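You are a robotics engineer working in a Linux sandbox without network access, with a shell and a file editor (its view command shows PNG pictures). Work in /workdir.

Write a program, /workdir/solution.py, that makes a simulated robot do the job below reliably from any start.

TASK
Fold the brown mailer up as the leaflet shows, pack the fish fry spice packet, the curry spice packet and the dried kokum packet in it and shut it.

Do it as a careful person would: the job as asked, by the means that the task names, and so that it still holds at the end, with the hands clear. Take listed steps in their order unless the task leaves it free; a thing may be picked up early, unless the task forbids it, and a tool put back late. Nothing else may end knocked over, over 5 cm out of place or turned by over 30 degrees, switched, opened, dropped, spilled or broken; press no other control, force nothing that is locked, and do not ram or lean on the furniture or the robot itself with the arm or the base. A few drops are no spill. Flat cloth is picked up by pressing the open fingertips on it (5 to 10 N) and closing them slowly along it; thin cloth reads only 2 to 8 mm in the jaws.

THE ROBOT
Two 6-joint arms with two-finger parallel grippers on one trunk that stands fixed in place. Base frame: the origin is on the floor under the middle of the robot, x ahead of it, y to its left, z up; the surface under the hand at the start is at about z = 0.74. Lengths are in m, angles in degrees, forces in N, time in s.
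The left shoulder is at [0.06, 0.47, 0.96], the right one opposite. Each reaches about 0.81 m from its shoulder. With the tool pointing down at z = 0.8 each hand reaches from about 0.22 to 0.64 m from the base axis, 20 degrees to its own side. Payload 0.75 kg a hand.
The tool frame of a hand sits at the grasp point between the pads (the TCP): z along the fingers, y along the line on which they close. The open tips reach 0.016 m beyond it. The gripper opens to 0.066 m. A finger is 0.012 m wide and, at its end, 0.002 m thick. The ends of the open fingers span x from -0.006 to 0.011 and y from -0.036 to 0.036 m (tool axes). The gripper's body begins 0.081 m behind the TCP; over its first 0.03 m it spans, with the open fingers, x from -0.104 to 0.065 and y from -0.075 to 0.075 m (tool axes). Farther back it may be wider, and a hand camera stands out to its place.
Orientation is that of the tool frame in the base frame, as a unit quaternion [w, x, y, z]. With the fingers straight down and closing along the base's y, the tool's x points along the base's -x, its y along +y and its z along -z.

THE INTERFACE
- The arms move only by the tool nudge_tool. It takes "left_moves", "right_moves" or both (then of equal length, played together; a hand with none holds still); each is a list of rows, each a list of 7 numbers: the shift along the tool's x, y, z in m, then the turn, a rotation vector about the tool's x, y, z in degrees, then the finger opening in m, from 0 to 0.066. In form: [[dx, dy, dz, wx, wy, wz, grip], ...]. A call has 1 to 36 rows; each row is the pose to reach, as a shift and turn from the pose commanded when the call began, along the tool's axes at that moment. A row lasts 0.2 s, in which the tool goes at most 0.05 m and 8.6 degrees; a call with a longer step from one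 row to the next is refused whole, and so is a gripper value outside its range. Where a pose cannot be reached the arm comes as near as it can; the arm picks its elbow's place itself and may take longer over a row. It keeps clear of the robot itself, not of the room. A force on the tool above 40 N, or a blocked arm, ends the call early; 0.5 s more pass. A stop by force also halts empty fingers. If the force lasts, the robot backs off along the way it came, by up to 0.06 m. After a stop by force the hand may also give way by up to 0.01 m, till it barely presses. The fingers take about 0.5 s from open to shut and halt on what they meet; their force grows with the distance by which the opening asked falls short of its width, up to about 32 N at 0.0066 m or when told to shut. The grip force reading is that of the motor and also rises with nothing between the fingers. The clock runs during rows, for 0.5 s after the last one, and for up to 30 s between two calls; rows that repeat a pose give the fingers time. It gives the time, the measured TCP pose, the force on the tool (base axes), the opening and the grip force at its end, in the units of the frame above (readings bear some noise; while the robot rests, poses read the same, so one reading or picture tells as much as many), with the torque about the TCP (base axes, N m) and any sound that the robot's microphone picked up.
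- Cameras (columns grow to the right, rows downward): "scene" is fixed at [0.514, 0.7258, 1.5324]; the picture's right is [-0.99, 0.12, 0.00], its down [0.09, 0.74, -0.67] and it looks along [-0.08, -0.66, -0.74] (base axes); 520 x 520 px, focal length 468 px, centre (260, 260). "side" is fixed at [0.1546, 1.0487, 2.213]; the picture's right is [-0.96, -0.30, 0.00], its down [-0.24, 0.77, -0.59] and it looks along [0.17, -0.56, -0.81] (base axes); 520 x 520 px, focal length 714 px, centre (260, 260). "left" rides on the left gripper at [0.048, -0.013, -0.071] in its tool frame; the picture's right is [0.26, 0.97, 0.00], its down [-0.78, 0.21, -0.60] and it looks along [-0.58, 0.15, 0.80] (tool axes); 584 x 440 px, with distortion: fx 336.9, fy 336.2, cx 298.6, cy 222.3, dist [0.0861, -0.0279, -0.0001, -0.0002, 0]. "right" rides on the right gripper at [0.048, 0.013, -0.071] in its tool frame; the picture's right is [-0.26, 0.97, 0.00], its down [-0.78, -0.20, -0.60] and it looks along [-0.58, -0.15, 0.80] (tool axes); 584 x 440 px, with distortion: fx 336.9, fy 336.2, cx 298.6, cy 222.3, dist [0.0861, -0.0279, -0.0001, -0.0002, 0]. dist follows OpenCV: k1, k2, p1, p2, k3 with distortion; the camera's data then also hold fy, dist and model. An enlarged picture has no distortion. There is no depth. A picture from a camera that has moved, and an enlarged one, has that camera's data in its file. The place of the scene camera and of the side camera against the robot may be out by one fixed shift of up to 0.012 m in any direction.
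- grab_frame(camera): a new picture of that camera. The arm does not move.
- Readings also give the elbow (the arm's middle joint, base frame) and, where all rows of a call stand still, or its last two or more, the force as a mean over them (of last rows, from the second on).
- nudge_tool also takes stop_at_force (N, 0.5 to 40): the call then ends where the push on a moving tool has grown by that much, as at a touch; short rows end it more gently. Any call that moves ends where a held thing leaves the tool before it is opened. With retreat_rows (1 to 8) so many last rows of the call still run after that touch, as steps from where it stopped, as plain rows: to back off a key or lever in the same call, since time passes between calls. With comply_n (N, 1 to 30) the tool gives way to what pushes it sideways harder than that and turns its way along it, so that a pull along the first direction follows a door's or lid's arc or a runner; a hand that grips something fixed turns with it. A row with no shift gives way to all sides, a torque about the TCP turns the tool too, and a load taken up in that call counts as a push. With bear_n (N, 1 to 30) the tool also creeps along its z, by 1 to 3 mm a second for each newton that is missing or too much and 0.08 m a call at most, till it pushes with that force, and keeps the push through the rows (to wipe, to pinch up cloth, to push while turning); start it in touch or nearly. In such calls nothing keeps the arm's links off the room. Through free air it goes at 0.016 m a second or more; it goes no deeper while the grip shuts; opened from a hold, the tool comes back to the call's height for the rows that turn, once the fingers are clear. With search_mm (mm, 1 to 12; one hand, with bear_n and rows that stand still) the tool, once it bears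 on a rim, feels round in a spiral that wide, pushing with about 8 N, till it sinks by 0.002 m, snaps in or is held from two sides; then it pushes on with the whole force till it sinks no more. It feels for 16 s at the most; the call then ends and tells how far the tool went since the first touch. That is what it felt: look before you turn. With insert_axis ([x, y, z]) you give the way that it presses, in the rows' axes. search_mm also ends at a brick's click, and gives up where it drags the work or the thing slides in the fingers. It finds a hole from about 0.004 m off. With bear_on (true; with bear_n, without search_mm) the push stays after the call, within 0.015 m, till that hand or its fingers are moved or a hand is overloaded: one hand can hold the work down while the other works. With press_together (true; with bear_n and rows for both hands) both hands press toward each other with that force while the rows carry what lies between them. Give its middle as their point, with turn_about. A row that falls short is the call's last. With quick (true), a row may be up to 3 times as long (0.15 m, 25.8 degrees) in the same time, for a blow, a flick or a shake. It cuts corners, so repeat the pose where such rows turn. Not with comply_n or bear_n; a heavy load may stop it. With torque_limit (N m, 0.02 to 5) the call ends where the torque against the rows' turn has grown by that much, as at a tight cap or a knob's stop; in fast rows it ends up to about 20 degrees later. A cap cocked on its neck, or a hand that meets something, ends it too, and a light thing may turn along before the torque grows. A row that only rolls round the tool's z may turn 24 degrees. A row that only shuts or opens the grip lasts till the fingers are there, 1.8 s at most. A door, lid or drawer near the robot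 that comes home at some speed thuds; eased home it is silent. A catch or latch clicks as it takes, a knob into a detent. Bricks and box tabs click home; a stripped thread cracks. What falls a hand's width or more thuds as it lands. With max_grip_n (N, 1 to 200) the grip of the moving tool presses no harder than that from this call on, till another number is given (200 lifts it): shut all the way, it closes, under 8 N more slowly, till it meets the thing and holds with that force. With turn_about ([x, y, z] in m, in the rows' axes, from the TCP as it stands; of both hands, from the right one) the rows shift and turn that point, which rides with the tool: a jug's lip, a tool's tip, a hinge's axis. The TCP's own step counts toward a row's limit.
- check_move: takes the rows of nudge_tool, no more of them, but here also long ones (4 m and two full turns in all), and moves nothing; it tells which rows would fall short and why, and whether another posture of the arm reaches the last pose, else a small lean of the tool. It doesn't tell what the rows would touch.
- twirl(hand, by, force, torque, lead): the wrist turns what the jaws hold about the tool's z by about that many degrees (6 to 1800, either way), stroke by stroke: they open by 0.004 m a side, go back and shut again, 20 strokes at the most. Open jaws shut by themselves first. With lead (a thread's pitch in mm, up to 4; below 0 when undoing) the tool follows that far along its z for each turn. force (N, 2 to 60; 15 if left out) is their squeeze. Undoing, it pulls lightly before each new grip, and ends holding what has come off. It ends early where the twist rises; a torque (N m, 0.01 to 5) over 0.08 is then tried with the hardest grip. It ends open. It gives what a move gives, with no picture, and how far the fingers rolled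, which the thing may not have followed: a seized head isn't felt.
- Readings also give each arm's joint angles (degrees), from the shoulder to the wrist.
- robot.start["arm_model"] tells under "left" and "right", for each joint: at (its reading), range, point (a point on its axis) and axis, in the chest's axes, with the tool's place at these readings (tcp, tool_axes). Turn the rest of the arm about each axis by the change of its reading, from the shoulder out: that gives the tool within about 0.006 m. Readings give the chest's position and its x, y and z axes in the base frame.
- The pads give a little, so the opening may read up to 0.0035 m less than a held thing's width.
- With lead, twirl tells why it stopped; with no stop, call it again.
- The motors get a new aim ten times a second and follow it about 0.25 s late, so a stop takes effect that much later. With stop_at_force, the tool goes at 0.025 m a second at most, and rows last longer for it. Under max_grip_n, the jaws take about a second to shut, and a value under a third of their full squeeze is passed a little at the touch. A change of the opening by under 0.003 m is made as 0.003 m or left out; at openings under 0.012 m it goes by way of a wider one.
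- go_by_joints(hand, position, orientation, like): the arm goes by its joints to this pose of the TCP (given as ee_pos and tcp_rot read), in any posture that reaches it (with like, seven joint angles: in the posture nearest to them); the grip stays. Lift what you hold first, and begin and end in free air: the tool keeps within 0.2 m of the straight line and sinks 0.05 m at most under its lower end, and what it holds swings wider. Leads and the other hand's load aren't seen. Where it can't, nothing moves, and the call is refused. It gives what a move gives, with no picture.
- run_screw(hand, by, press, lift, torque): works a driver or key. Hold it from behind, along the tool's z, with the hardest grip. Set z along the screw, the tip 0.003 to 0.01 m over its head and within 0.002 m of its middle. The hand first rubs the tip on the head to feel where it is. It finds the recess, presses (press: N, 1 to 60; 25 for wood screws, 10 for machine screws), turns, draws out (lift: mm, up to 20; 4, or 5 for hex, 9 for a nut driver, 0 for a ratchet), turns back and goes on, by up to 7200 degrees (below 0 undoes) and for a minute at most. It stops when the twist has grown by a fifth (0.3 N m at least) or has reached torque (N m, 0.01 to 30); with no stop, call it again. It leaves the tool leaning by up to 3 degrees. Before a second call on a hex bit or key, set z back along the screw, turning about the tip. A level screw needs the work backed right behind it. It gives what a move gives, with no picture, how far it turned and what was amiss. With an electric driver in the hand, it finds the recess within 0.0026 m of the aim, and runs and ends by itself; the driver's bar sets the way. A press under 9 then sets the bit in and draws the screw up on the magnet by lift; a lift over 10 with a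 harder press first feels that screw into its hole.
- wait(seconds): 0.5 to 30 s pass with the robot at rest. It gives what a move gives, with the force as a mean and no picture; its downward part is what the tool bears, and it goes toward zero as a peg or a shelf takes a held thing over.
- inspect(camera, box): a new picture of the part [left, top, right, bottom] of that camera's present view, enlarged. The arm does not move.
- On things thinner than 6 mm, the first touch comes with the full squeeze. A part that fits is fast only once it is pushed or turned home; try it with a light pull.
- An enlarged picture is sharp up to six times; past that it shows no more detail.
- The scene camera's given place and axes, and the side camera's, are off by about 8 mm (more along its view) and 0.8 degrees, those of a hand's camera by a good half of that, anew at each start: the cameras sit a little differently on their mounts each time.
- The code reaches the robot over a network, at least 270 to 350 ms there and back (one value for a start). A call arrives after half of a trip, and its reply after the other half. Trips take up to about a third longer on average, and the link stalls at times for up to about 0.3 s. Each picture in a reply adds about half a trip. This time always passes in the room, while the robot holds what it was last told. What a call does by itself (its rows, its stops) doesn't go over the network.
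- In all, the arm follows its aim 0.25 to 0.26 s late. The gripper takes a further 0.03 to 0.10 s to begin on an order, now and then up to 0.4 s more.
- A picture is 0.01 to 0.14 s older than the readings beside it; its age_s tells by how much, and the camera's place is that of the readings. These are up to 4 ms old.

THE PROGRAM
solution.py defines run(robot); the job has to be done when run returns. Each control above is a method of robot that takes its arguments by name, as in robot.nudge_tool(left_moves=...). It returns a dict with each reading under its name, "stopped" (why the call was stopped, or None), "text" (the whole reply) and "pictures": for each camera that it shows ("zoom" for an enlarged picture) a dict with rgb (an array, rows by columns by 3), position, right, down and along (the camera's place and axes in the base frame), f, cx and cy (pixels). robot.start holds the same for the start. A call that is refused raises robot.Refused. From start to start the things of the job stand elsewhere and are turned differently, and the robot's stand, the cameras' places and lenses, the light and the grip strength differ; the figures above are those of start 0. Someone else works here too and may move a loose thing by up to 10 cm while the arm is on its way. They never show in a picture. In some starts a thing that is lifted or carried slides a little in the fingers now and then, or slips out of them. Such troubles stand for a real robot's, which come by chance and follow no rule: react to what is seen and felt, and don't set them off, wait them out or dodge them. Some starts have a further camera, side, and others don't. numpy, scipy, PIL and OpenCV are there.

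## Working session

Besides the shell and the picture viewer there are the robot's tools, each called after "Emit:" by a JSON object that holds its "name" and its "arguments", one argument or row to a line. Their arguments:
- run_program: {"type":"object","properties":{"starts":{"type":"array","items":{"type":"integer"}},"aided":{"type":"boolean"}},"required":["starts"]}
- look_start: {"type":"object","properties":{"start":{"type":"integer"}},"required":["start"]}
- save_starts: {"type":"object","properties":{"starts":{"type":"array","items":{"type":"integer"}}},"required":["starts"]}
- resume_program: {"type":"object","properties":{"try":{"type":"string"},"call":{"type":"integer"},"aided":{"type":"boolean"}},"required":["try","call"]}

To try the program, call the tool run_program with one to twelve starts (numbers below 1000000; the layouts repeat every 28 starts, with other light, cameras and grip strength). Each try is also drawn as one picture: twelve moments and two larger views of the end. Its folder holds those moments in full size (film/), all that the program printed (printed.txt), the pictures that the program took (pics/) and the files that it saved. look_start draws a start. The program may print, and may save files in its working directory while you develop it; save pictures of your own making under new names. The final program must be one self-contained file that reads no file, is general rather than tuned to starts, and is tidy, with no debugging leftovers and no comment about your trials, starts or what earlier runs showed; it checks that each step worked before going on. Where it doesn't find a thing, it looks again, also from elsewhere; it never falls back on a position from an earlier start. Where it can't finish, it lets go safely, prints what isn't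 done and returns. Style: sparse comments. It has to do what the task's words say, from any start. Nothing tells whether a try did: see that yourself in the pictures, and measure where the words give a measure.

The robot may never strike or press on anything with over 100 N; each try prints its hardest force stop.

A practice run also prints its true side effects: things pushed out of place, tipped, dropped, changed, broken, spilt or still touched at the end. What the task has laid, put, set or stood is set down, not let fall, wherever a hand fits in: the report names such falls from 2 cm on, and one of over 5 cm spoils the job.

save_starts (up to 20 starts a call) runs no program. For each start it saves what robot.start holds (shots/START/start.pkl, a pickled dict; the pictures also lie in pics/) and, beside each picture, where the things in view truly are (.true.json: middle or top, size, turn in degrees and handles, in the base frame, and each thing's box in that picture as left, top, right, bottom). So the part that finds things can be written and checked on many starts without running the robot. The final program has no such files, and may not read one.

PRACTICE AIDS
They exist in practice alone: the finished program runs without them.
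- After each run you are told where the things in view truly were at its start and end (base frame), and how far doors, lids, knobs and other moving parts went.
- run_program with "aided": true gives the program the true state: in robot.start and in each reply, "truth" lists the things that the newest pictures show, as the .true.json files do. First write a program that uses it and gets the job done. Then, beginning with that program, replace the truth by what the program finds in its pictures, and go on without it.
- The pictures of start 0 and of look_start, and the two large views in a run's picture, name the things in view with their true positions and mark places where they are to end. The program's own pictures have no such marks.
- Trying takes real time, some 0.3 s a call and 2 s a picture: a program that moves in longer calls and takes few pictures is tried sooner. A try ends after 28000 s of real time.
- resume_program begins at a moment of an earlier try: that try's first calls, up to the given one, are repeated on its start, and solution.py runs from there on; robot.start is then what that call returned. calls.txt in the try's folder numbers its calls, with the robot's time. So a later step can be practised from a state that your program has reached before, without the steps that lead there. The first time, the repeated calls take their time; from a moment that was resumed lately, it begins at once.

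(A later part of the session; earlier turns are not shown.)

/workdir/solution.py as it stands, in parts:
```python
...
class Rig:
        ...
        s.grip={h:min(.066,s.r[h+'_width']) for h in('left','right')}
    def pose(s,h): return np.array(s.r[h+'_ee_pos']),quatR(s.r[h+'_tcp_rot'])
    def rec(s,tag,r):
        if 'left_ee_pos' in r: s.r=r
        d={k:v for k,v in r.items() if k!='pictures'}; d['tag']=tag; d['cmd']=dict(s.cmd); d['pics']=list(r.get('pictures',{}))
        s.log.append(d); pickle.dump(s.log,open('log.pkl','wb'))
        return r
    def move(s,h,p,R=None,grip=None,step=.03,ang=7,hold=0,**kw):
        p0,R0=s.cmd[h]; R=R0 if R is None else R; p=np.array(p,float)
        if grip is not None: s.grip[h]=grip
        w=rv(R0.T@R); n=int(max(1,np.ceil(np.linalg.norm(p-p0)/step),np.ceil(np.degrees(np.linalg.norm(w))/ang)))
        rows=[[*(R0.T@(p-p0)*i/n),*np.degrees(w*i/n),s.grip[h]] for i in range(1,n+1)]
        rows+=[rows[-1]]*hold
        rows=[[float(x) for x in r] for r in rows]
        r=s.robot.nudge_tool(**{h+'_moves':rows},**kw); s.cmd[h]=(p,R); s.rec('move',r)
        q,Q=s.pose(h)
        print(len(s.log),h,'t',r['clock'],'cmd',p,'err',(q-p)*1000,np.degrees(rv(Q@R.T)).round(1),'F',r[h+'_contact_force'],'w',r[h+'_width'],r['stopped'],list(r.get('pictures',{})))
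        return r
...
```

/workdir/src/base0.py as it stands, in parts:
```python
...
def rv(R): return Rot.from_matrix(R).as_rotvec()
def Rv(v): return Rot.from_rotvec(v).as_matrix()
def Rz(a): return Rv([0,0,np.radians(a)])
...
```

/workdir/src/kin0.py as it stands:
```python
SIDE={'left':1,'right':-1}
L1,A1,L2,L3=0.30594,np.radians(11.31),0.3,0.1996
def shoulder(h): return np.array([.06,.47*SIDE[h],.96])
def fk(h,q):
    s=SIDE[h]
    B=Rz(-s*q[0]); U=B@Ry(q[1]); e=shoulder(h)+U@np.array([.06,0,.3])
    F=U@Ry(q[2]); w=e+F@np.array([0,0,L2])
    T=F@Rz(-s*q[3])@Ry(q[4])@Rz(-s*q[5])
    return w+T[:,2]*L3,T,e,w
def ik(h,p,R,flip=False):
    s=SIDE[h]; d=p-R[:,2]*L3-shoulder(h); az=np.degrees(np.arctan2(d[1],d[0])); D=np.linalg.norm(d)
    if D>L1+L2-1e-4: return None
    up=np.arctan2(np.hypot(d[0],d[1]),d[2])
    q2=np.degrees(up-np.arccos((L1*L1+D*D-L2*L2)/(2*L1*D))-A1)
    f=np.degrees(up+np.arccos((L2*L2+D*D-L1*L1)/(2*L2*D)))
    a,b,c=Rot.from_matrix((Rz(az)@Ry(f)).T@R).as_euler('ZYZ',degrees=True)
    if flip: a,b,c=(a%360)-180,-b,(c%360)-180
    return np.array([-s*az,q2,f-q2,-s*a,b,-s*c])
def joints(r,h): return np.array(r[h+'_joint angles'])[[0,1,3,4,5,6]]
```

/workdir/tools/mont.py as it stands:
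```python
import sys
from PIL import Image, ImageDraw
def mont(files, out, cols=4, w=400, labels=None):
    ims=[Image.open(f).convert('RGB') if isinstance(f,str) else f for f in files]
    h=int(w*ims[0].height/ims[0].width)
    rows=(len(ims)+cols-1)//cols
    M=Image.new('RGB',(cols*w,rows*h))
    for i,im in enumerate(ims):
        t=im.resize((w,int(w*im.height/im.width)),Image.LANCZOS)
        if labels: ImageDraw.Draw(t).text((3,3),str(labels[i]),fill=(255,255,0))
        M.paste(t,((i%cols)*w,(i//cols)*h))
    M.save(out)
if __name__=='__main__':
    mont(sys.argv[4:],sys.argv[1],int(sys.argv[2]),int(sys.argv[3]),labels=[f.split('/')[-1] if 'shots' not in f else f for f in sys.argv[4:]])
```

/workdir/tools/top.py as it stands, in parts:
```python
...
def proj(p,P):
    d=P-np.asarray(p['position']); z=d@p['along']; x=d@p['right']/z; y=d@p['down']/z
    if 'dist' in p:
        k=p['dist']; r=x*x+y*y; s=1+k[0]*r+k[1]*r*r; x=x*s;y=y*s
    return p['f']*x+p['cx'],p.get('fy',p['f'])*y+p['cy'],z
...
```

Emit:
{"name": "run_program", "arguments": {
  "starts": [11]
}}

```text
start 11: the program ran to its end; ended at 97 s after 66 calls; force stops 0; side effects: none; picture: runs/005_start11/film.png
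truly, at the start (base frame, m): brown mailer middle [0.342, 0.041, 0.741], turned -94.0 degrees; fish fry spice packet middle [0.364, -0.317, 0.752], turned -81.0 degrees; brown mailer inside top [0.346, 0.041, 0.743], turned -94.0 degrees; curry spice packet middle [0.459, -0.307, 0.752], turned -88.0 degrees; dried kokum packet middle [0.553, -0.296, 0.752], turned -82.0 degrees; narrow parcel tray middle [0.459, -0.307, 0.745], turned -84.0 degrees; brown mailer right inner wall middle [0.325, -0.177, 0.741], turned to 0.0 degrees (shut 90.0, open 0.0); brown mailer right wall top middle [0.328, -0.138, 0.741], turned to 0.0 degrees (shut 90.0, open 0.0); brown mailer front wall middle [0.254, 0.048, 0.741], turned to -0.0 degrees (shut 90.0, open 0.0); brown mailer right front ear middle [0.246, -0.075, 0.741], turned to -0.0 degrees (shut 90.0, open 0.0); brown mailer right outer wall middle [0.331, -0.099, 0.741], turned to -0.0 degrees (shut 90.0, open 0.0); brown mailer back wall middle [0.43, 0.034, 0.741], turned to -0.0 degrees (shut 90.0, open 0.0); brown mailer left front ear middle [0.265, 0.17, 0.741], turned to -0.0 degrees (shut 90.0, open 0.0); brown mailer right back ear middle [0.419, -0.088, 0.741], turned to 0.0 degrees (shut 90.0, open 0.0); brown mailer left outer wall middle [0.353, 0.18, 0.741], turned to -0.0 degrees (shut 90.0, open 0.0); brown mailer left back ear middle [0.438, 0.157, 0.741], turned to 0.0 degrees (shut 90.0, open 0.0)
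truly, at the end (base frame, m): brown mailer middle [0.342, 0.041, 0.741], turned -94.0 degrees; fish fry spice packet middle [0.364, -0.317, 0.752], turned -81.0 degrees; brown mailer inside top [0.346, 0.041, 0.743], turned -94.0 degrees; curry spice packet middle [0.459, -0.307, 0.752], turned -88.0 degrees; dried kokum packet middle [0.553, -0.296, 0.752], turned -82.0 degrees; brown mailer back wall middle [0.43, 0.034, 0.741], turned to -0.0 degrees (shut 90.0, open 0.0); brown mailer front wall middle [0.254, 0.048, 0.741], turned to -0.0 degrees (shut 90.0, open 0.0); brown mailer right inner wall middle [0.325, -0.177, 0.741], turned to 0.0 degrees (shut 90.0, open 0.0); brown mailer left outer wall middle [0.353, 0.18, 0.741], turned to -0.0 degrees (shut 90.0, open 0.0); brown mailer left back ear middle [0.438, 0.157, 0.741], turned to 0.0 degrees (shut 90.0, open 0.0); brown mailer right outer wall middle [0.331, -0.099, 0.741], turned to -0.0 degrees (shut 90.0, open 0.0); brown mailer right back ear middle [0.419, -0.088, 0.741], turned to 0.0 degrees (shut 90.0, open 0.0); brown mailer right wall top middle [0.328, -0.138, 0.741], turned to 0.0 degrees (shut 90.0, open 0.0); brown mailer left front ear middle [0.265, 0.17, 0.741], turned to -0.0 degrees (shut 90.0, open 0.0); brown mailer lid middle [0.516, 0.027, 0.741], turned to -0.0 degrees (shut 90.0, open 0.0); brown mailer right front ear middle [0.246, -0.075, 0.741], turned to -0.0 degrees (shut 90.0, open 0.0)
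truly, parts that move: brown mailer right inner wall turns from 90 (shut) to 0 (open) degrees: 0 at the start, 0 to 0 on the way, 0 at the end; brown mailer right wall top turns from 90 (shut) to 0 (open) degrees: 0 at the start, 0 to 0 on the way, 0 at the end; brown mailer front wall turns from 90 (shut) to 0 (open) degrees: -0 at the start, -0 to -0 on the way, -0 at the end; brown mailer right front ear turns from 90 (shut) to 0 (open) degrees: -0 at the start, -0 to -0 on the way, -0 at the end; brown mailer right outer wall turns from 90 (shut) to 0 (open) degrees: -0 at the start, -0 to -0 on the way, -0 at the end; brown mailer back wall turns from 90 (shut) to 0 (open) degrees: -0 at the start, -0 to -0 on the way, -0 at the end; brown mailer left front ear turns from 90 (shut) to 0 (open) degrees: -0 at the start, -0 to -0 on the way, -0 at the end; brown mailer right back ear turns from 90 (shut) to 0 (open) degrees: 0 at the start, 0 to 0 on the way, 0 at the end
.6 cmd [ 0.2402 -0.0516  0.9521] err [-0.0047 -1.7006 -0.55  ] [-0.3 -0.2 -0.1] F [-2.5, -4.1, -1.2] w 0.0659 None []
[ 73.1936   5.9371 120.4029 -13.2816  35.8968  32.7565]
16 right t 50.9 cmd [ 0.2    -0.0995  0.8868] err [ 2.2197  1.237  -5.2481] [-1.2 -0.1 -0.2] F [0.8, 3.2, 0.1] w 0.0659 None []
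[61.6677 44.0919 65.8901  0.     70.018  11.6677]
17 right t 53.5 cmd [ 0.3133 -0.0002  0.8316] err [ 2.2777 -0.8349 -0.4   ] [-0.7 -0.3 -0.1] F [-3.3, -4.7, 0.1] w 0.0659 None []
[67.8377 47.944  50.6938  0.     81.3622 57.8377]
18 right t 56.2 cmd [0.2711 0.0482 0.8718] err [ 2.2262 -0.0962 -1.15  ] [-0.8 -0.3  0.2] F [-2.4, -6.8, -0.9] w 0.0659 None []
[ 55.4797  34.6846  75.0287  -0.      70.2866 -34.5203]
19 right t 60.0 cmd [ 0.3448 -0.056   0.8718] err [  1.15  -1.9  -10.65] [-1.5  0.3  0. ] F [3.6, 5.6, -1.1] w 0.0659 None []
[ 44.9048  25.4602 107.6836  33.2094  33.129  -71.0128]
20 right t 62.3 cmd [ 0.3447 -0.1018  0.819 ] err [ 1.85   -1.7597 -7.2221] [-0.9  0.5  0.2] F [3.8, 3.7, -1.5] w 0.0659 None []
[  37.1183   38.9431   82.5397   34.4603   44.7984 -144.8152]
21 right t 65.8 cmd [ 0.4516 -0.0739  0.8261] err [ 0.1255 -1.2416 -0.2862] [-0.3  0.1  0. ] F [-3.7, -2.5, 0.7] w 0.0659 None []
[ 71.3822  27.1553  98.972  -13.5162  24.9734  92.1824]
22 right t 71.7 cmd [0.248  0.0264 0.8498] err [ 2.3844 -4.6098 -6.2134] [-1.1 -0.1 -0.1] F [-0.4, -1.7, -0.3] w 0.0659 None []
[ 70.0943  36.792   88.5492 -19.7008  40.8008  53.5145]
23 right t 74.7 cmd [0.28   0.0083 0.8032] err [ 0.1266 -3.6459 -0.3127] [-0.4 -0.2  0.1] F [-1.1, -2.5, 0.2] w 0.0659 None []
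[  41.2204   34.1281  112.118    81.36     29.2777 -121.2852]
[64.8404 27.9489 78.5876 -0.     73.4635 14.8404]
24 right t 77.2 cmd [ 0.2646 -0.0345  0.9119] err [ -0.3772  -4.2454 -16.1   ] [-1.9  0.1  0.2] F [-0.8, -1.1, -1.7] w 0.0659 None []
25 right t 80.6 cmd [ 0.3  -0.42  1.05] err [-3.2 -0.4 -3.1] [-0.   0.7  0. ] F [0.2, 0.0, -1.7] w 0.0659 None []
26 left t 83.2 cmd [0.36 0.05 0.9 ] err [-2.  -2.3  2.5] [-0.6  0.3  0.5] F [-2.8, 3.4, -0.4] w 0.0659 None []
27 right t 86.1 cmd [ 0.3  -0.25  0.92] err [ 3.3 -1.5  3.5] [-0.3 -0.9 -0.1] F [0.2, -0.3, 0.3] w 0.0659 None []
28 left t 88.3 cmd [0.36 0.05 0.9 ] err [-1.1 -2.   1.6] [-0.3  0.1 -0.3] F [-0.8, 0.8, -0.4] w 0.0659 None []
29 left t 92.8 cmd [0.36 0.05 0.9 ] err [-1.5 -0.7 -1.9] [-0.1  0.3 -0.2] F [-1.0, 0.8, -0.9] w 0.0659 None []
30 left t 96.0 cmd [0.36 0.05 0.9 ] err [-1.3 -0.3 -0.8] [-0.1  0.2 -0.1] F [0.8, -1.2, 0.3] w 0.0 None []
```

```bash
cd /workdir; python3 - <<'E'
import pickle,sys; sys.path.insert(0,'tools')
from mont import mont
from PIL import Image
S=pickle.load(open('runs/005_start11/shots.pkl','rb'))
for i,s in enumerate(S[:3]): print(i,s['cam'],s['box'],s['pic']['rgb'].shape,s['pic']['f'],s['pic']['cx'],s['pic']['cy'],s['pic']['along'])
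mont([Image.fromarray(s['pic']['rgb']) for s in S[-6:]],'view/m1.png',3,584)
mont([Image.fromarray(s['pic']['rgb']) for s in S[:1]+S[10:-6]],'view/m2.png',6,290,list(range(40)))
E
```

```text
0 left None (440, 584, 3) 336.9 298.6 222.3 [ 0.3445 -0.173  -0.9227]
1 left [0, 0, 304, 230] (443, 584, 3) 666.6 567.2 427.5 [ 0.3445 -0.1731 -0.9227]
2 left [0, 110, 304, 340] (443, 584, 3) 653.2 555.9 216.2 [ 0.3446 -0.1732 -0.9226]
```

View /workdir/view/m1.png

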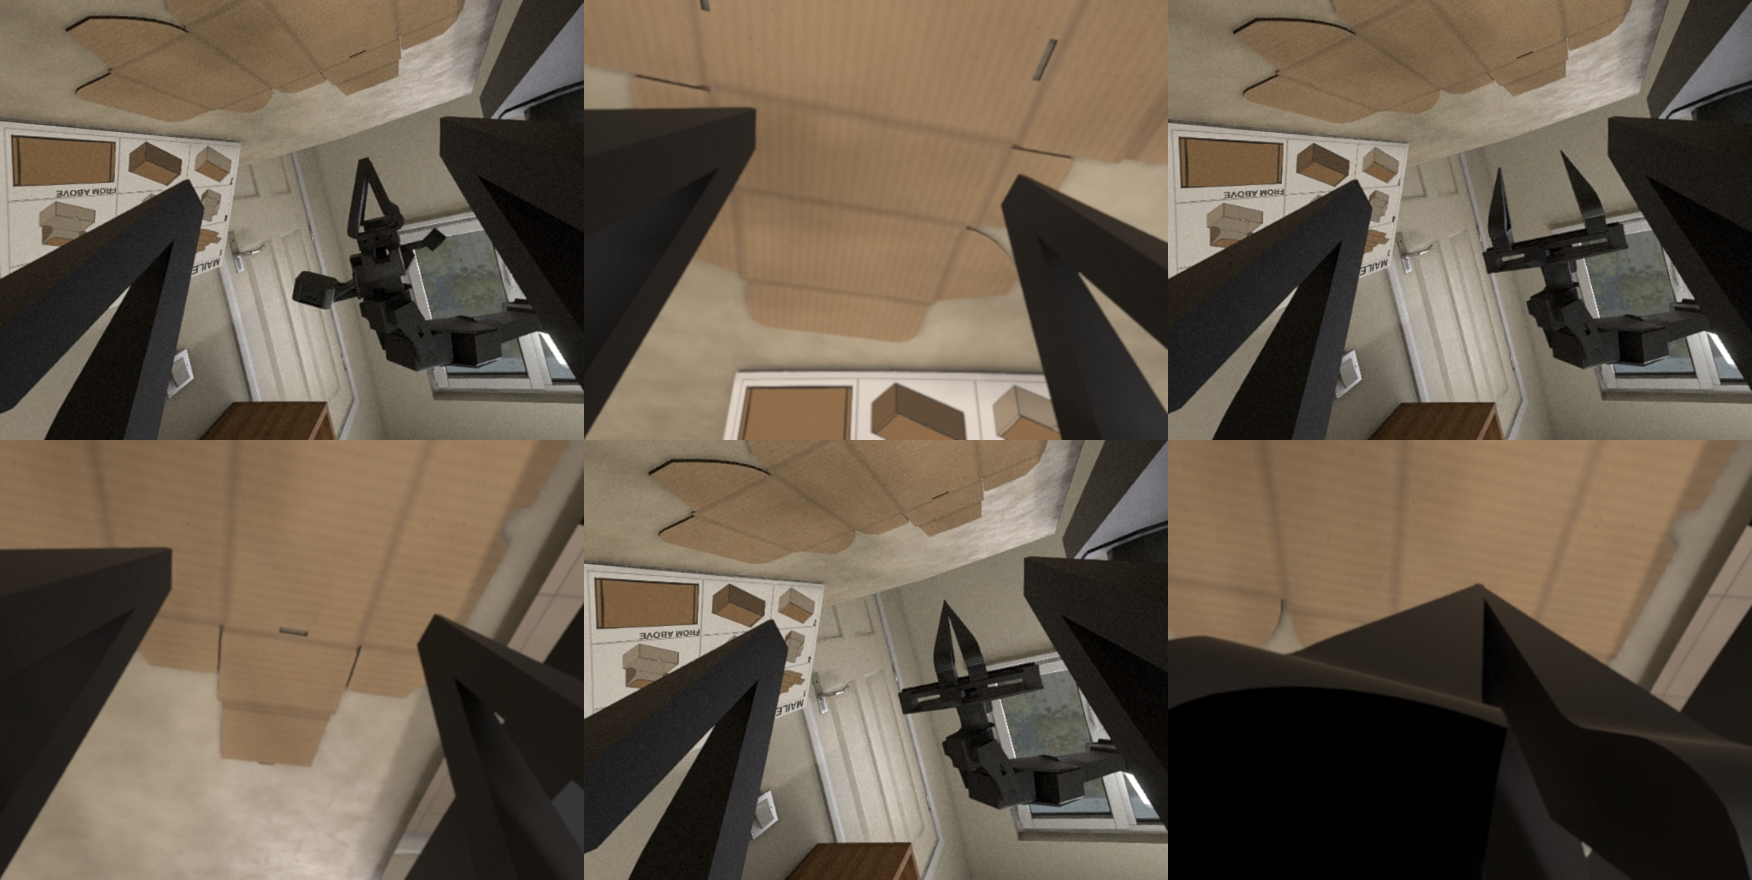

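View /workdir/view/m2.png

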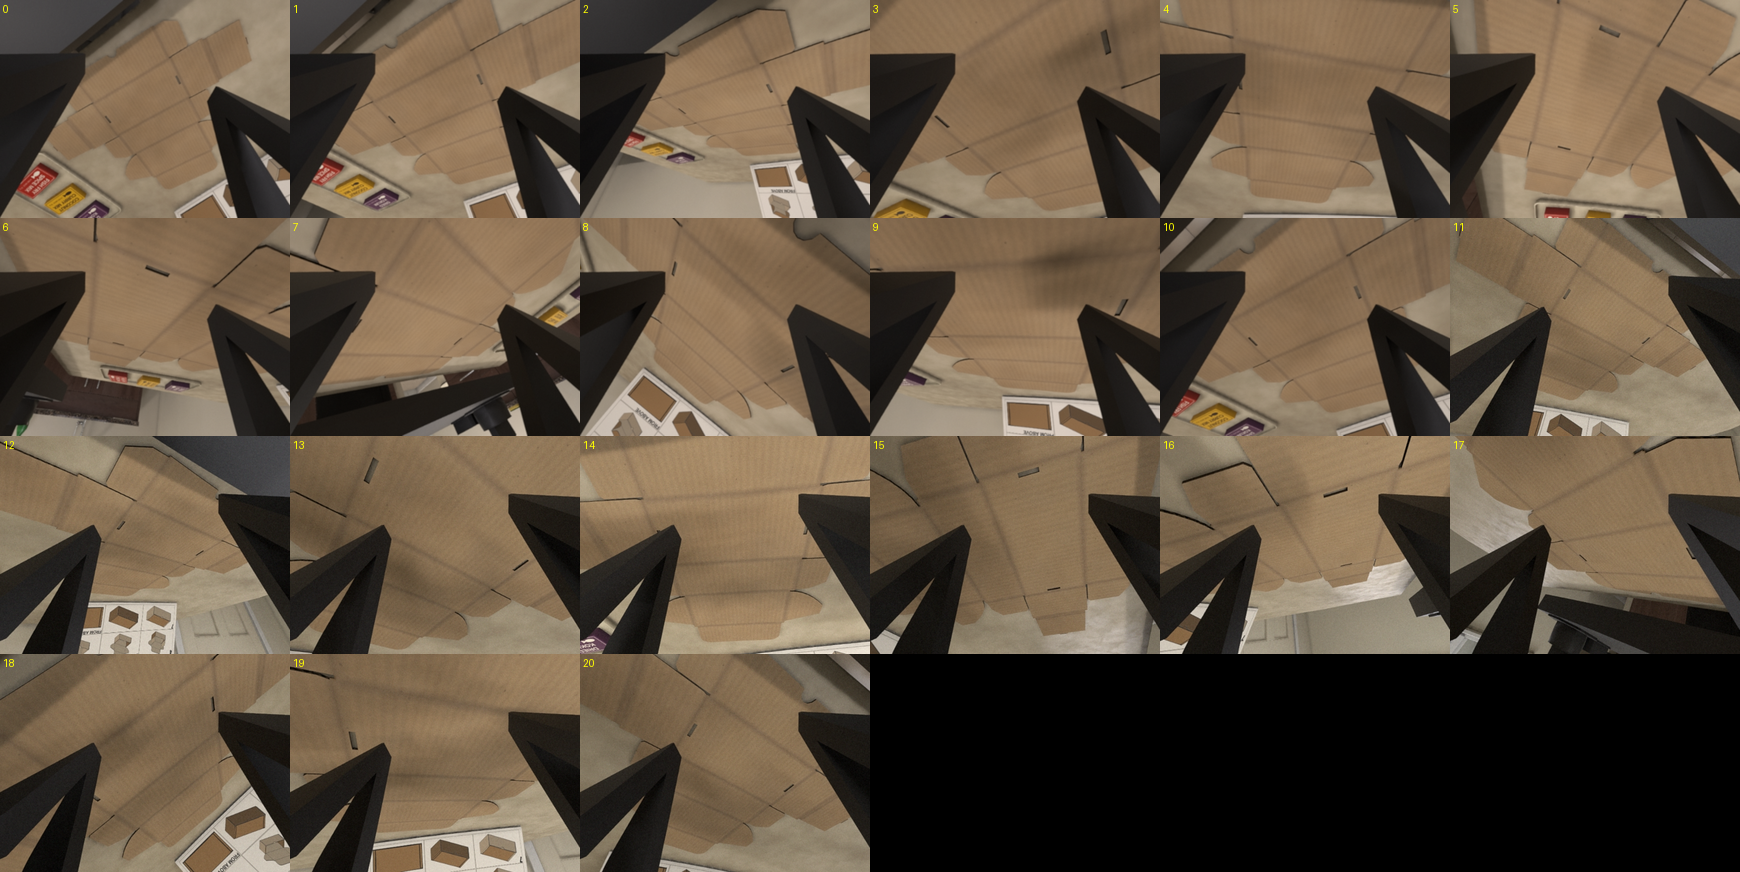

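```bash
cd /workdir; cat src/base0.py src/kin0.py > tools/b.py; cat > /tmp/t.py <<'E'
import sys; sys.path.insert(0,'tools')
from b import *
from top import proj
from PIL import Image
from scipy.optimize import minimize
from scipy.ndimage import map_coordinates,gaussian_filter
S=pickle.load(open('runs/005_start11/shots.pkl','rb'))
C=np.array([.342,.041,.743]); RM=Rz(-4.4)
def adj(p,x):
    q=dict(p); R=Rv(x[3:]*.01)
    for k in('right','down','along'): q[k]=R@p[k]
    q['position']=C+R@(p['position']-C)+x[:3]*.001
    return q
def rect(p,res=.0004):
    xs=np.arange(.32,-.15,-res); ys=np.arange(.28,-.28,-res)
    X,Y=np.meshgrid(xs,ys,indexing='ij'); P=np.stack([X,Y,0*X],-1)@RM.T+C
    u,v,z=proj(p,P); return cv2.remap(p['rgb'],u.astype('f4'),v.astype('f4'),cv2.INTER_CUBIC)
cre=[((x,-.09),(x,.09)) for x in(-.0515,.0515,.125,.224)]
for s in(1,-1): cre+=[((-.045,s*.1032),(.045,s*.1032)),((-.045,s*.1798),(.045,s*.1798)),((.06,s*.1),(.118,s*.1)),((-.06,s*.1),(-.118,s*.1)),((.135,s*.0924),(.215,s*.0924))]
P=[];N=[]
for a,b in cre:
    a=np.array([*a,0]);b=np.array([*b,0]);d=(b-a)/np.linalg.norm(b-a)
    for t in np.linspace(0,1,int(np.linalg.norm(b-a)/.003)): P.append(a+(b-a)*t);N.append([-d[1],d[0],0])
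P=np.array(P)@RM.T+C;N=np.array(N)@RM.T
p=S[0]['pic']; g=np.log(gaussian_filter(p['rgb'].astype(float).mean(2),.7)+5)
def cost(x,w):
    q=adj(p,x); 
    def f(o):
        u,v,_=proj(q,P+N*o); return map_coordinates(g,[v,u],order=1,mode='nearest')
    return np.clip(f(0)-(f(w)+f(-w))/2,-.08,.08).mean()+1e-6*(x**2).sum()
best=min((minimize(cost,np.r_[np.random.randn(3)*6,np.random.randn(3)*1],args=(.005,),method='Powell') for i in range(60)),key=lambda r:r.fun)
print(best.x,best.fun)
ims=np.array([rect(adj(s['pic'],best.x)) for s in S[1:10]]).astype(float)
m=(ims.min(3)>3)[...,None]; im=((ims*m).sum(0)/np.maximum(m.sum(0),1)).astype('u1')
im=np.clip((im.astype(float)-40)*1.5,0,255).astype('u1')
for y in np.arange(-.26,.27,.02):
    for x in np.arange(-.14,.31,.02): cv2.circle(im,(round((.28-y)/.0004),round((.32-x)/.0004)),1,(0,0,255),-1)
Image.fromarray(im).save('view/m1.png')
E
python3 /tmp/t.py
```

```text
[ 3.4459 -5.4679 -6.0157  0.8147  0.4788  2.3251] -0.054297671941759364
```

View /workdir/view/m1.png

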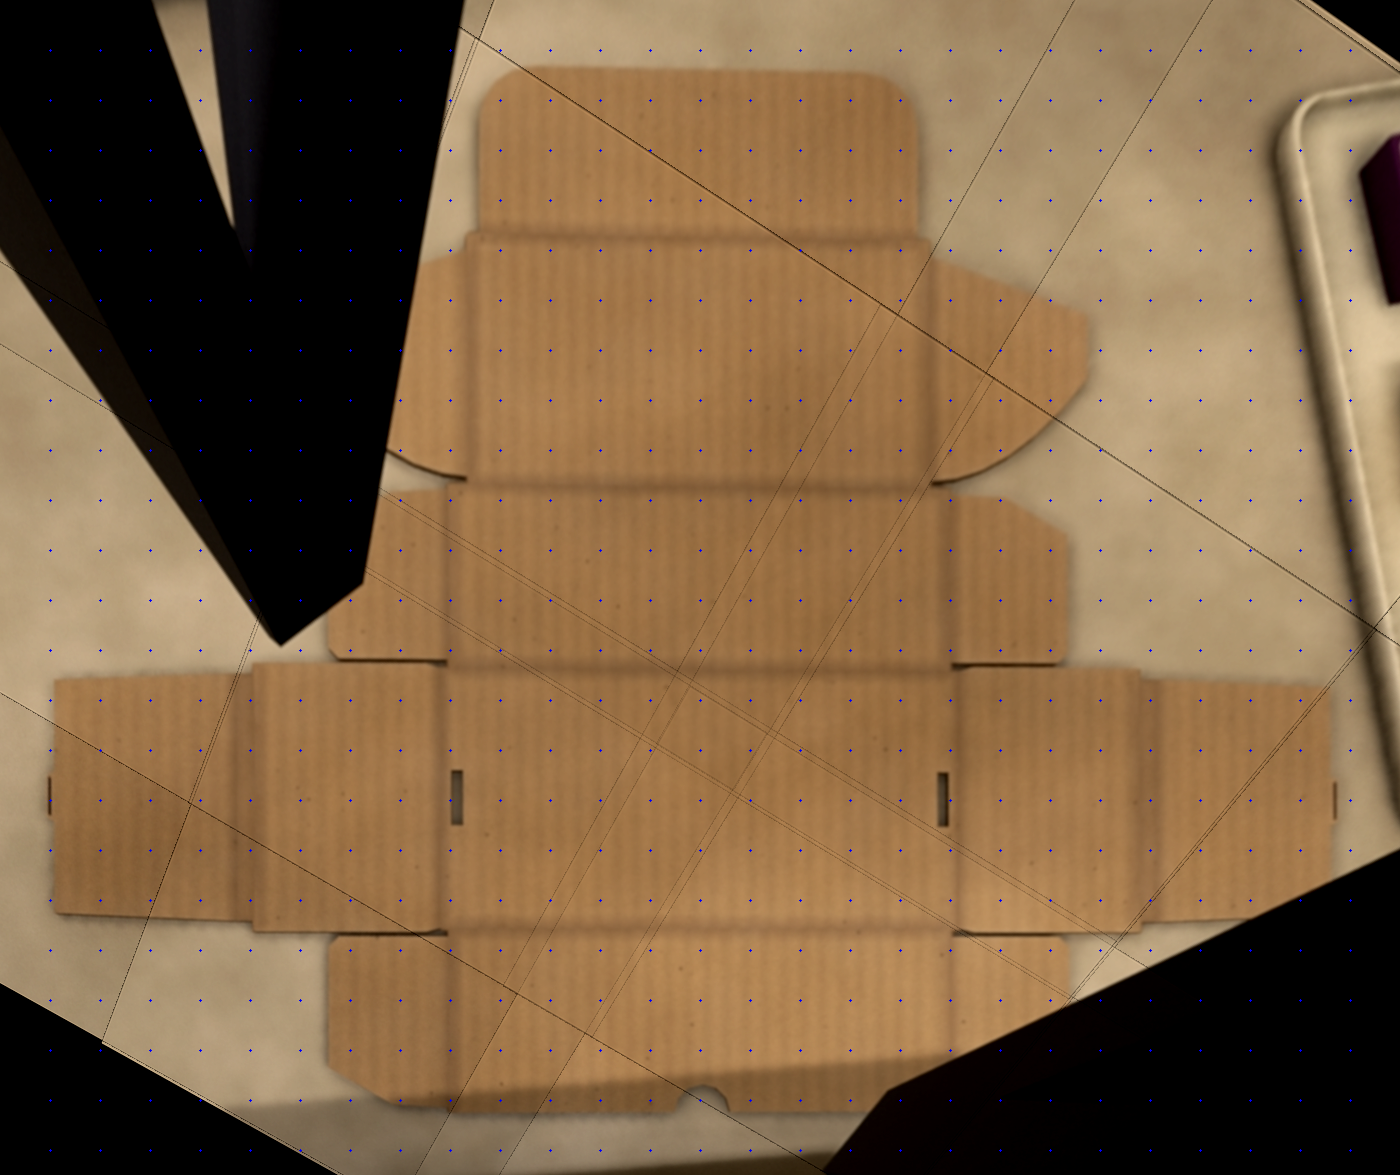

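```bash
cd /workdir; cat > /tmp/t.py <<'E'
import sys; sys.path.insert(0,'tools')
from b import *
np.set_printoptions(precision=2)
log=pickle.load(open('runs/005_start11/log.pkl','rb'))
for h in SIDE:
  for a,d in zip(log,log[1:]):
    if np.allclose(a['cmd'][h][0],d['cmd'][h][0]): continue
    q0=ik(h,*a['cmd'][h]); q=ik(h,*d['cmd'][h]); qm=joints(d,h)
    if q is None or q0 is None: continue
    (p0,R0),(p1,R1)=a['cmd'][h],d['cmd'][h]
    qq=ik(h,p1+(p0-p1)*.15,R1@Rv(rv(R1.T@R0)*.15))
    if qq is None: continue
    print(h[0],q.round(0),np.sign(q-qq),qm-q)
E
python3 /tmp/t.py
```

```text
l [ 61.  23.  61.   3. 110.  12.] [ 1.  1. -1.  1.  1. -1.] [-0.45 -0.91  1.3  -0.13 -0.6  -0.43]
l [ 62.   8. 101.  -0.  71.  12.] [ 1. -1.  1. -1. -1.  1.] [-0.16  0.39  0.13  0.4  -0.22 -0.06]
l [ 68.  -7. 136. -12.  32.  27.] [ 1. -1.  1. -1. -1.  1.] [-0.33  0.01  0.17  0.22 -0.31 -0.21]
l [57. 31. 89. -0. 59.  7.] [-1.  1. -1.  1.  1. -1.] [ 0.32 -0.95  0.91  0.1  -0.66  0.32]
l [64. 32. 80. -0. 68. 54.] [ 1.  1. -1. -1.  1.  1.] [ 0.12 -0.41  0.25  0.1  -0.24 -0.28]
l [ 50.  23.  95.  -0.  62. -40.] [-1. -1.  1. -1. -1. -1.] [ 0.15  0.99 -0.4   0.2   0.11  0.05]
l [ 36.  19. 120.  40.  33. -87.] [-1.  1.  1.  1. -1. -1.] [ 0.31  0.37  0.01  1.04  0.3  -0.64]
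l [  29.   32.   96.   39.   44. -158.] [-1.  1. -1. -1.  1. -1.] [ 0.08 -0.15  0.23  1.03  0.14 -0.61]
l [ 67.  16. 118. -13.  17.  89.] [ 1.  1. -1. -1.  1.  1.] [ 0.41  0.48  0.53 -1.17  0.    1.47]
l [ 66.  26. 109. -23.  31.  55.] [ 1.  1. -1. -1.  1. -1.] [-0.17 -0.63  0.64  0.28 -0.42  0.32]
l [60. 15. 99.  0. 66. 10.] [-1. -1. -1.  1.  1. -1.] [ 0.02  0.65  0.47 -0.   -0.42 -0.08]
l [ 12. -22. 114.   0.  88.  -8.] [-1. -1. -1.  1.  1. -1.] [-0.37  0.2   0.52  0.9  -0.12 -0.67]
l [54. 36. 67. -0. 77.  4.] [ 1.  1. -1.  1.  1. -1.] [ 0.14 -0.09 -0.24  0.5   0.13  0.34]
r [ 12. -22. 114.   0.  88.  -8.] [-1. -1.  1.  1.  1. -1.] [-0.47  0.2   0.12 -0.1  -0.72 -0.27]
r [67. 21. 82.  0. 77. 17.] [ 1.  1. -1.  1.  1. -1.] [ 0.1  -0.12  0.29 -0.4   0.03  0.3 ]
r [ 73.   6. 120. -13.  36.  33.] [ 1. -1.  1. -1. -1.  1.] [-0.09  1.36 -0.9  -0.52  0.7   0.24]
r [62. 44. 66.  0. 70. 12.] [-1.  1. -1.  1.  1. -1.] [ 0.03  0.61 -0.89 -0.7   0.78  0.33]
r [68. 48. 51.  0. 81. 58.] [ 1.  1. -1.  1.  1.  1.] [-0.04  1.06 -1.79 -0.5   1.44 -0.24]
r [ 55.  35.  75.  -0.  70. -35.] [-1. -1.  1. -1. -1. -1.] [ 0.02  1.62 -0.63 -0.6   0.31  0.12]
r [ 45.  25. 108.  33.  33. -71.] [-1. -1.  1.  1. -1. -1.] [-0.2   1.24 -0.88 -1.01  0.57  0.61]
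r [  37.   39.   83.   34.   45. -145.] [-1.  1. -1. -1.  1. -1.] [-0.12  0.06 -0.14 -0.46  0.2   0.22]
r [ 71.  27.  99. -14.  25.  92.] [ 1.  1. -1. -1.  1.  1.] [-0.28  0.54  0.23 -0.38  0.23 -0.08]
r [ 70.  37.  89. -20.  41.  54.] [ 1.  1. -1. -1.  1. -1.] [-0.09 -0.29  0.55 -0.3   0.1  -0.01]
r [65. 28. 79. -0. 73. 15.] [-1. -1. -1.  1.  1. -1.] [ 0.16  1.55  0.61 -0.7  -0.36  0.16]
r [ 12. -22. 114.   0.  88.  -8.] [-1. -1. -1.  1.  1. -1.] [ 0.03 -0.    0.52  0.1   0.28 -0.17]
r [  16.   -6.  146.   83.   48. -129.] [ 1.  1.  1.  1.  1. -1.] [-0.27 -0.62 -0.51 -0.77 -0.27  0.5 ]
```

```bash
cd /workdir; cat > src/base1.py <<'E'
import numpy as np, cv2, pickle, time
from scipy.spatial.transform import Rotation as Rot
np.set_printoptions(precision=4,suppress=True,linewidth=200)
def quatR(q): return Rot.from_quat([q[1],q[2],q[3],q[0]]).as_matrix()
def Rquat(R): x,y,z,w=Rot.from_matrix(R).as_quat(); return [float(w),float(x),float(y),float(z)]
def rv(R): return Rot.from_matrix(R).as_rotvec()
def Rv(v): return Rot.from_rotvec(v).as_matrix()
def Rz(a): return Rv([0,0,np.radians(a)])
def Ry(a): return Rv([0,np.radians(a),0])
def Rx(a): return Rv([np.radians(a),0,0])
DOWN=np.diag([-1.,1,-1])
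def tool(az,tilt=0,roll=0): return Rz(az)@Ry(-tilt)@DOWN@Rz(roll)
LOG=open('log.txt','w')
def say(*a): print(*a,file=LOG,flush=True)
def between(a,b,step=.04,ang=8.):
    (p0,R0),(p1,R1)=a,b; w=rv(R0.T@R1)
    n=int(max(1,np.ceil(np.linalg.norm(p1-p0)/step),np.ceil(np.degrees(np.linalg.norm(w))/ang)))
    return [(p0+(p1-p0)*i/n,R0@Rv(w*i/n)) for i in range(1,n+1)]
class Rig:
    def __init__(s,robot):
        s.robot=robot; s.r=robot.start; s.log=[]; s.shots=[]; s.n=0; s.T={}
        s.cmd={h:s.pose(h) for h in SIDE}
        s.grip={h:min(.066,s.r[h+'_width']) for h in SIDE}
        s.truth(s.r)
    def truth(s,r):
        s.seen=[]
        for t in r.get('truth') or []: s.T[t['name'].replace('brown mailer ','')]=t; s.seen.append(t['name'].replace('brown mailer ',''))
    def angles(s): return ' '.join(''.join(w[0] for w in n.split())+'=%.0f'%s.T[n]['now'] for n in sorted(s.seen) if abs(s.T[n].get('now',0))>.5)
    def frame(s):
        m=s.T['brown mailer']; return np.array([*m['centre'][:2],.74]),m['yaw']+90
    def pose(s,h): return np.array(s.r[h+'_ee_pos']),quatR(s.r[h+'_tcp_rot'])
    def rec(s,tag,r,hands):
        s.r=r; s.n+=1; s.truth(r)
        d={k:v for k,v in r.items() if k not in('pictures','text')}; d['tag']=tag; d['cmd']=dict(s.cmd); s.log.append(d)
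        for h in hands:
            q,Q=s.pose(h); p,R=s.cmd[h]
            say(s.n,tag,h[0],'t',r['clock'],'at',q,'err',((q-p)*1000).round(1),'F',r[h+'_contact_force'],'w',r[h+'_width'],r['stopped'] or '',r.get('sound',''),'|',s.T.get('brown mailer',{}).get('centre',''),s.T.get('brown mailer',{}).get('yaw',''),s.angles())
            if 'now the measured' in (r['stopped'] or ''): s.cmd[h]=(q,Q)
        return r
    def goto(s,h,p,R):
        q=ik(h,np.array(p,float),R)
        r=s.robot.go_by_joints(hand=h,position=[float(x) for x in p],orientation=Rquat(R),like=[float(x) for x in np.insert(q,2,0)])
        s.cmd[h]=(np.array(p,float),R); return s.rec('goto',r,[h])
    def play(s,paths,tag='',**kw):
        n=max(map(len,paths.values()))
        for i in range(0,n,36):
            m={}
            for h,P in paths.items():
                p0,R0=s.cmd[h]; P=(P+[P[-1]]*(n-len(P)))[i:i+36]
                m[h+'_moves']=[[float(x) for x in (*(R0.T@(p-p0)),*np.degrees(rv(R0.T@R)),s.grip[h])] for p,R in P]
                s.cmd[h]=P[-1]
            r=s.rec(tag,s.robot.nudge_tool(**m,**kw),list(paths))
            if r['stopped']: break
        return r
    def path(s,h,way,step=.04,ang=8.):
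        P=[s.cmd[h]]
        for p,R in way: P+=between(P[-1],(np.array(p,float),R),step,ang)
        return P[1:]
    def move(s,h,p,R=None,grip=None,step=.04,ang=8.,hold=0,tag='',**kw):
        if grip is not None: s.grip[h]=grip
        P=s.path(h,[(p,s.cmd[h][1] if R is None else R)],step,ang)
        return s.play({h:P+[P[-1]]*hold},tag,**kw)
    def settle(s,h,p,R,n=2):
        for i in range(n):
            q,Q=s.pose(h); c,C=s.cmd[h]
            if np.linalg.norm(q-p)<.001: break
            s.move(h,c+p-q,R@Q.T@C,tag='settle')
    def snap(s,cam,box=None):
        r=s.robot.grab_frame(camera=cam) if box is None else s.robot.inspect(camera=cam,box=box)
        p=list(r['pictures'].values())[0]; s.n+=1; s.truth(r); say(s.n,'snap',cam,s.angles())
        s.shots.append(dict(cam=cam,box=box,pic=p,r={k:v for k,v in s.r.items() if k!='pictures'},cmd=dict(s.cmd),truth=r.get('truth'),n=s.n))
        return p
    def zoom(s,cam,P,size=.25):
        c=s.robot.start['pictures'][cam] if not hasattr(s,'cams') else s.cams[cam]; d=P-c['position']; z=d@c['along']; u=c['f']*(d@c['right'])/z+c['cx']; v=c['f']*(d@c['down'])/z+c['cy']; w=c['f']*size/z
        u=np.clip(u,w,520-w); v=np.clip(v,w,520-w)
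        return s.snap(cam,[int(u-w),int(v-w),int(u+w),int(v+w)])
    def dump(s): pickle.dump(s.shots,open('shots.pkl','wb')); pickle.dump(s.log,open('log.pkl','wb'))
def tip(p,R,y=0,x=.0025): return np.array(p)-R@[x,y,.016]
def run(robot):
    g=Rig(robot)
    try: main(g)
    finally: g.dump()
E
cat src/kin0.py src/base1.py > /dev/null; cat > mk.sh <<'E'
#!/bin/bash
(sed -n '1,/^def tool/p' src/base1.py; cat src/kin0.py; sed '1,/^def tool/d' src/base1.py; cat "$@") > solution.py; python3 -c "import ast;ast.parse(open('solution.py').read())"
E
chmod +x mk.sh; cat > src/e1.py <<'E'
def main(g):
    c,yaw=g.frame(); M=Rz(yaw); W=lambda x,y,z: c+M@[x,y,z]
    RH=tool(75,30,0)
    g.goto('right',tip(W(0,-.06,.06),RH),RH)
    g.move('right',g.cmd['right'][0],grip=0,hold=2)
    p=tip(W(0,-.06,.02),RH); g.move('right',p); g.settle('right',p,RH)
    for i in range(12):
        r=g.move('right',g.cmd['right'][0]-[0,0,.004])
        if r['right_contact_force'][2]>8: break
    RS=tool(yaw-90,30,90)
    print(ik('left',tip(W(0,.27,.06),RS),RS),RS)
    fy=.034*np.sign(-RS[2,1])
    g.goto('left',tip(W(-.025,.27,.06),RS,fy),RS)
    p=tip(W(-.025,.27,.015),RS,fy); g.move('left',p); g.settle('left',p,RS)
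    for i in range(12):
        r=g.move('left',g.cmd['left'][0]-[0,0,.002])
        if r['left_contact_force'][2]>3.5: break
    g.snap('left'); g.zoom('scene',W(0,.2,0))
    for i in range(7): g.move('left',g.cmd['left'][0]+M@[0,-.004,0],tag='in')
    g.snap('left')
    for i in range(8): g.move('left',g.cmd['left'][0]+M@[0,-.001,.004],tag='up')
    g.snap('left'); g.zoom('scene',W(0,.2,0))
    for i in range(8): g.move('left',g.cmd['left'][0]+M@[0,-.01,.004],tag='on')
    g.snap('left'); g.zoom('scene',W(0,.2,0))
E
./mk.sh src/e1.py
cat > tools/sv.py <<'E'
import pickle,sys,glob; sys.path.insert(0,'/workdir/tools')
from mont import mont
from PIL import Image
d=sorted(glob.glob('/workdir/runs/*'))[-1] if sys.argv[1]=='l' else glob.glob('/workdir/runs/%03d_*'%int(sys.argv[1]))[0]
S=pickle.load(open(d+'/shots.pkl','rb'))
cols=int(sys.argv[2]); w=int(sys.argv[3])
if len(sys.argv)>4: S=eval(sys.argv[4])
ims=[]
for s in S:
    im=Image.fromarray(s['pic']['rgb']); k=min(584/im.width,500/im.height); im=im.resize((int(im.width*k),int(im.height*k))); B=Image.new('RGB',(584,500)); B.paste(im); ims.append(B)
mont(ims,'/workdir/view/m1.png',cols,w,[f"{s['n']} {s['cam']}" for s in S])
E
```

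```text
(no output)
```

Emit:
{"name": "run_program", "arguments": {
  "starts": [11],
  "aided": true
}}

```text
start 11: the program ran to its end; ended at 59 s after 56 calls; force stops 1, the hardest at 43 N; side effects: spice mailer is still touched; picture: runs/006_start11/film.png
truly, at the start (base frame, m): brown mailer middle [0.342, 0.041, 0.741], turned -94.0 degrees; fish fry spice packet middle [0.364, -0.317, 0.752], turned -81.0 degrees; brown mailer inside top [0.346, 0.041, 0.743], turned -94.0 degrees; curry spice packet middle [0.459, -0.307, 0.752], turned -88.0 degrees; dried kokum packet middle [0.553, -0.296, 0.752], turned -82.0 degrees; narrow parcel tray middle [0.459, -0.307, 0.745], turned -84.0 degrees; brown mailer right inner wall middle [0.325, -0.177, 0.741], turned to 0.0 degrees (shut 90.0, open 0.0); brown mailer right wall top middle [0.328, -0.138, 0.741], turned to 0.0 degrees (shut 90.0, open 0.0); brown mailer front wall middle [0.254, 0.048, 0.741], turned to -0.0 degrees (shut 90.0, open 0.0); brown mailer right front ear middle [0.246, -0.075, 0.741], turned to -0.0 degrees (shut 90.0, open 0.0); brown mailer right outer wall middle [0.331, -0.099, 0.741], turned to -0.0 degrees (shut 90.0, open 0.0); brown mailer back wall middle [0.43, 0.034, 0.741], turned to -0.0 degrees (shut 90.0, open 0.0); brown mailer left front ear middle [0.265, 0.17, 0.741], turned to -0.0 degrees (shut 90.0, open 0.0); brown mailer right back ear middle [0.419, -0.088, 0.741], turned to 0.0 degrees (shut 90.0, open 0.0); brown mailer left outer wall middle [0.353, 0.18, 0.741], turned to -0.0 degrees (shut 90.0, open 0.0); brown mailer left back ear middle [0.438, 0.157, 0.741], turned to 0.0 degrees (shut 90.0, open 0.0)
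truly, at the end (base frame, m): brown mailer middle [0.345, 0.046, 0.741], turned -95.0 degrees; fish fry spice packet middle [0.364, -0.317, 0.752], turned -81.0 degrees; brown mailer inside top [0.349, 0.045, 0.743], turned -95.0 degrees; curry spice packet middle [0.459, -0.307, 0.752], turned -88.0 degrees; dried kokum packet middle [0.553, -0.296, 0.752], turned -82.0 degrees; brown mailer right outer wall middle [0.334, -0.094, 0.742], turned to 0.0 degrees (shut 90.0, open 0.0); brown mailer left outer wall middle [0.356, 0.185, 0.742], turned to 0.0 degrees (shut 90.0, open 0.0); brown mailer left wall top middle [0.359, 0.225, 0.742], turned to -0.0 degrees (shut 90.0, open 0.0); brown mailer right back ear middle [0.421, -0.084, 0.742], turned to 0.0 degrees (shut 90.0, open 0.0); brown mailer back wall middle [0.433, 0.039, 0.741], turned to -0.0 degrees (shut 90.0, open 0.0); brown mailer right front ear middle [0.249, -0.07, 0.742], turned to 0.0 degrees (shut 90.0, open 0.0); brown mailer left front ear middle [0.268, 0.175, 0.742], turned to -0.0 degrees (shut 90.0, open 0.0); brown mailer right wall top middle [0.33, -0.134, 0.742], turned to -0.0 degrees (shut 90.0, open 0.0); brown mailer left inner wall middle [0.362, 0.264, 0.742], turned to -0.0 degrees (shut 90.0, open 0.0); brown mailer front wall middle [0.257, 0.053, 0.742], turned to 0.0 degrees (shut 90.0, open 0.0); brown mailer left back ear middle [0.441, 0.161, 0.742], turned to 0.0 degrees (shut 90.0, open 0.0)
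truly, parts that move: brown mailer right inner wall turns from 90 (shut) to 0 (open) degrees: 0 at the start, 0 to 0 on the way, -0 at the end; brown mailer right wall top turns from 90 (shut) to 0 (open) degrees: 0 at the start, 0 to 0 on the way, -0 at the end; brown mailer front wall turns from 90 (shut) to 0 (open) degrees: -0 at the start, -0 to -0 on the way, 0 at the end; brown mailer right front ear turns from 90 (shut) to 0 (open) degrees: -0 at the start, -0 to -0 on the way, 0 at the end; brown mailer right outer wall turns from 90 (shut) to 0 (open) degrees: -0 at the start, -0 to -0 on the way, 0 at the end; brown mailer back wall turns from 90 (shut) to 0 (open) degrees: -0 at the start, -0 to -0 on the way, -0 at the end; brown mailer left front ear turns from 90 (shut) to 0 (open) degrees: -0 at the start, -0 to -0 on the way, -0 at the end; brown mailer right back ear turns from 90 (shut) to 0 (open) degrees: 0 at the start, 0 to 0 on the way, 0 at the end
[  9.6389  15.6249 129.4723  47.5446  42.4082 147.5994] [[ 0.9976 -0.0604 -0.0349]
 [-0.0698 -0.8639 -0.4988]
 [-0.      0.5    -0.866 ]]
```

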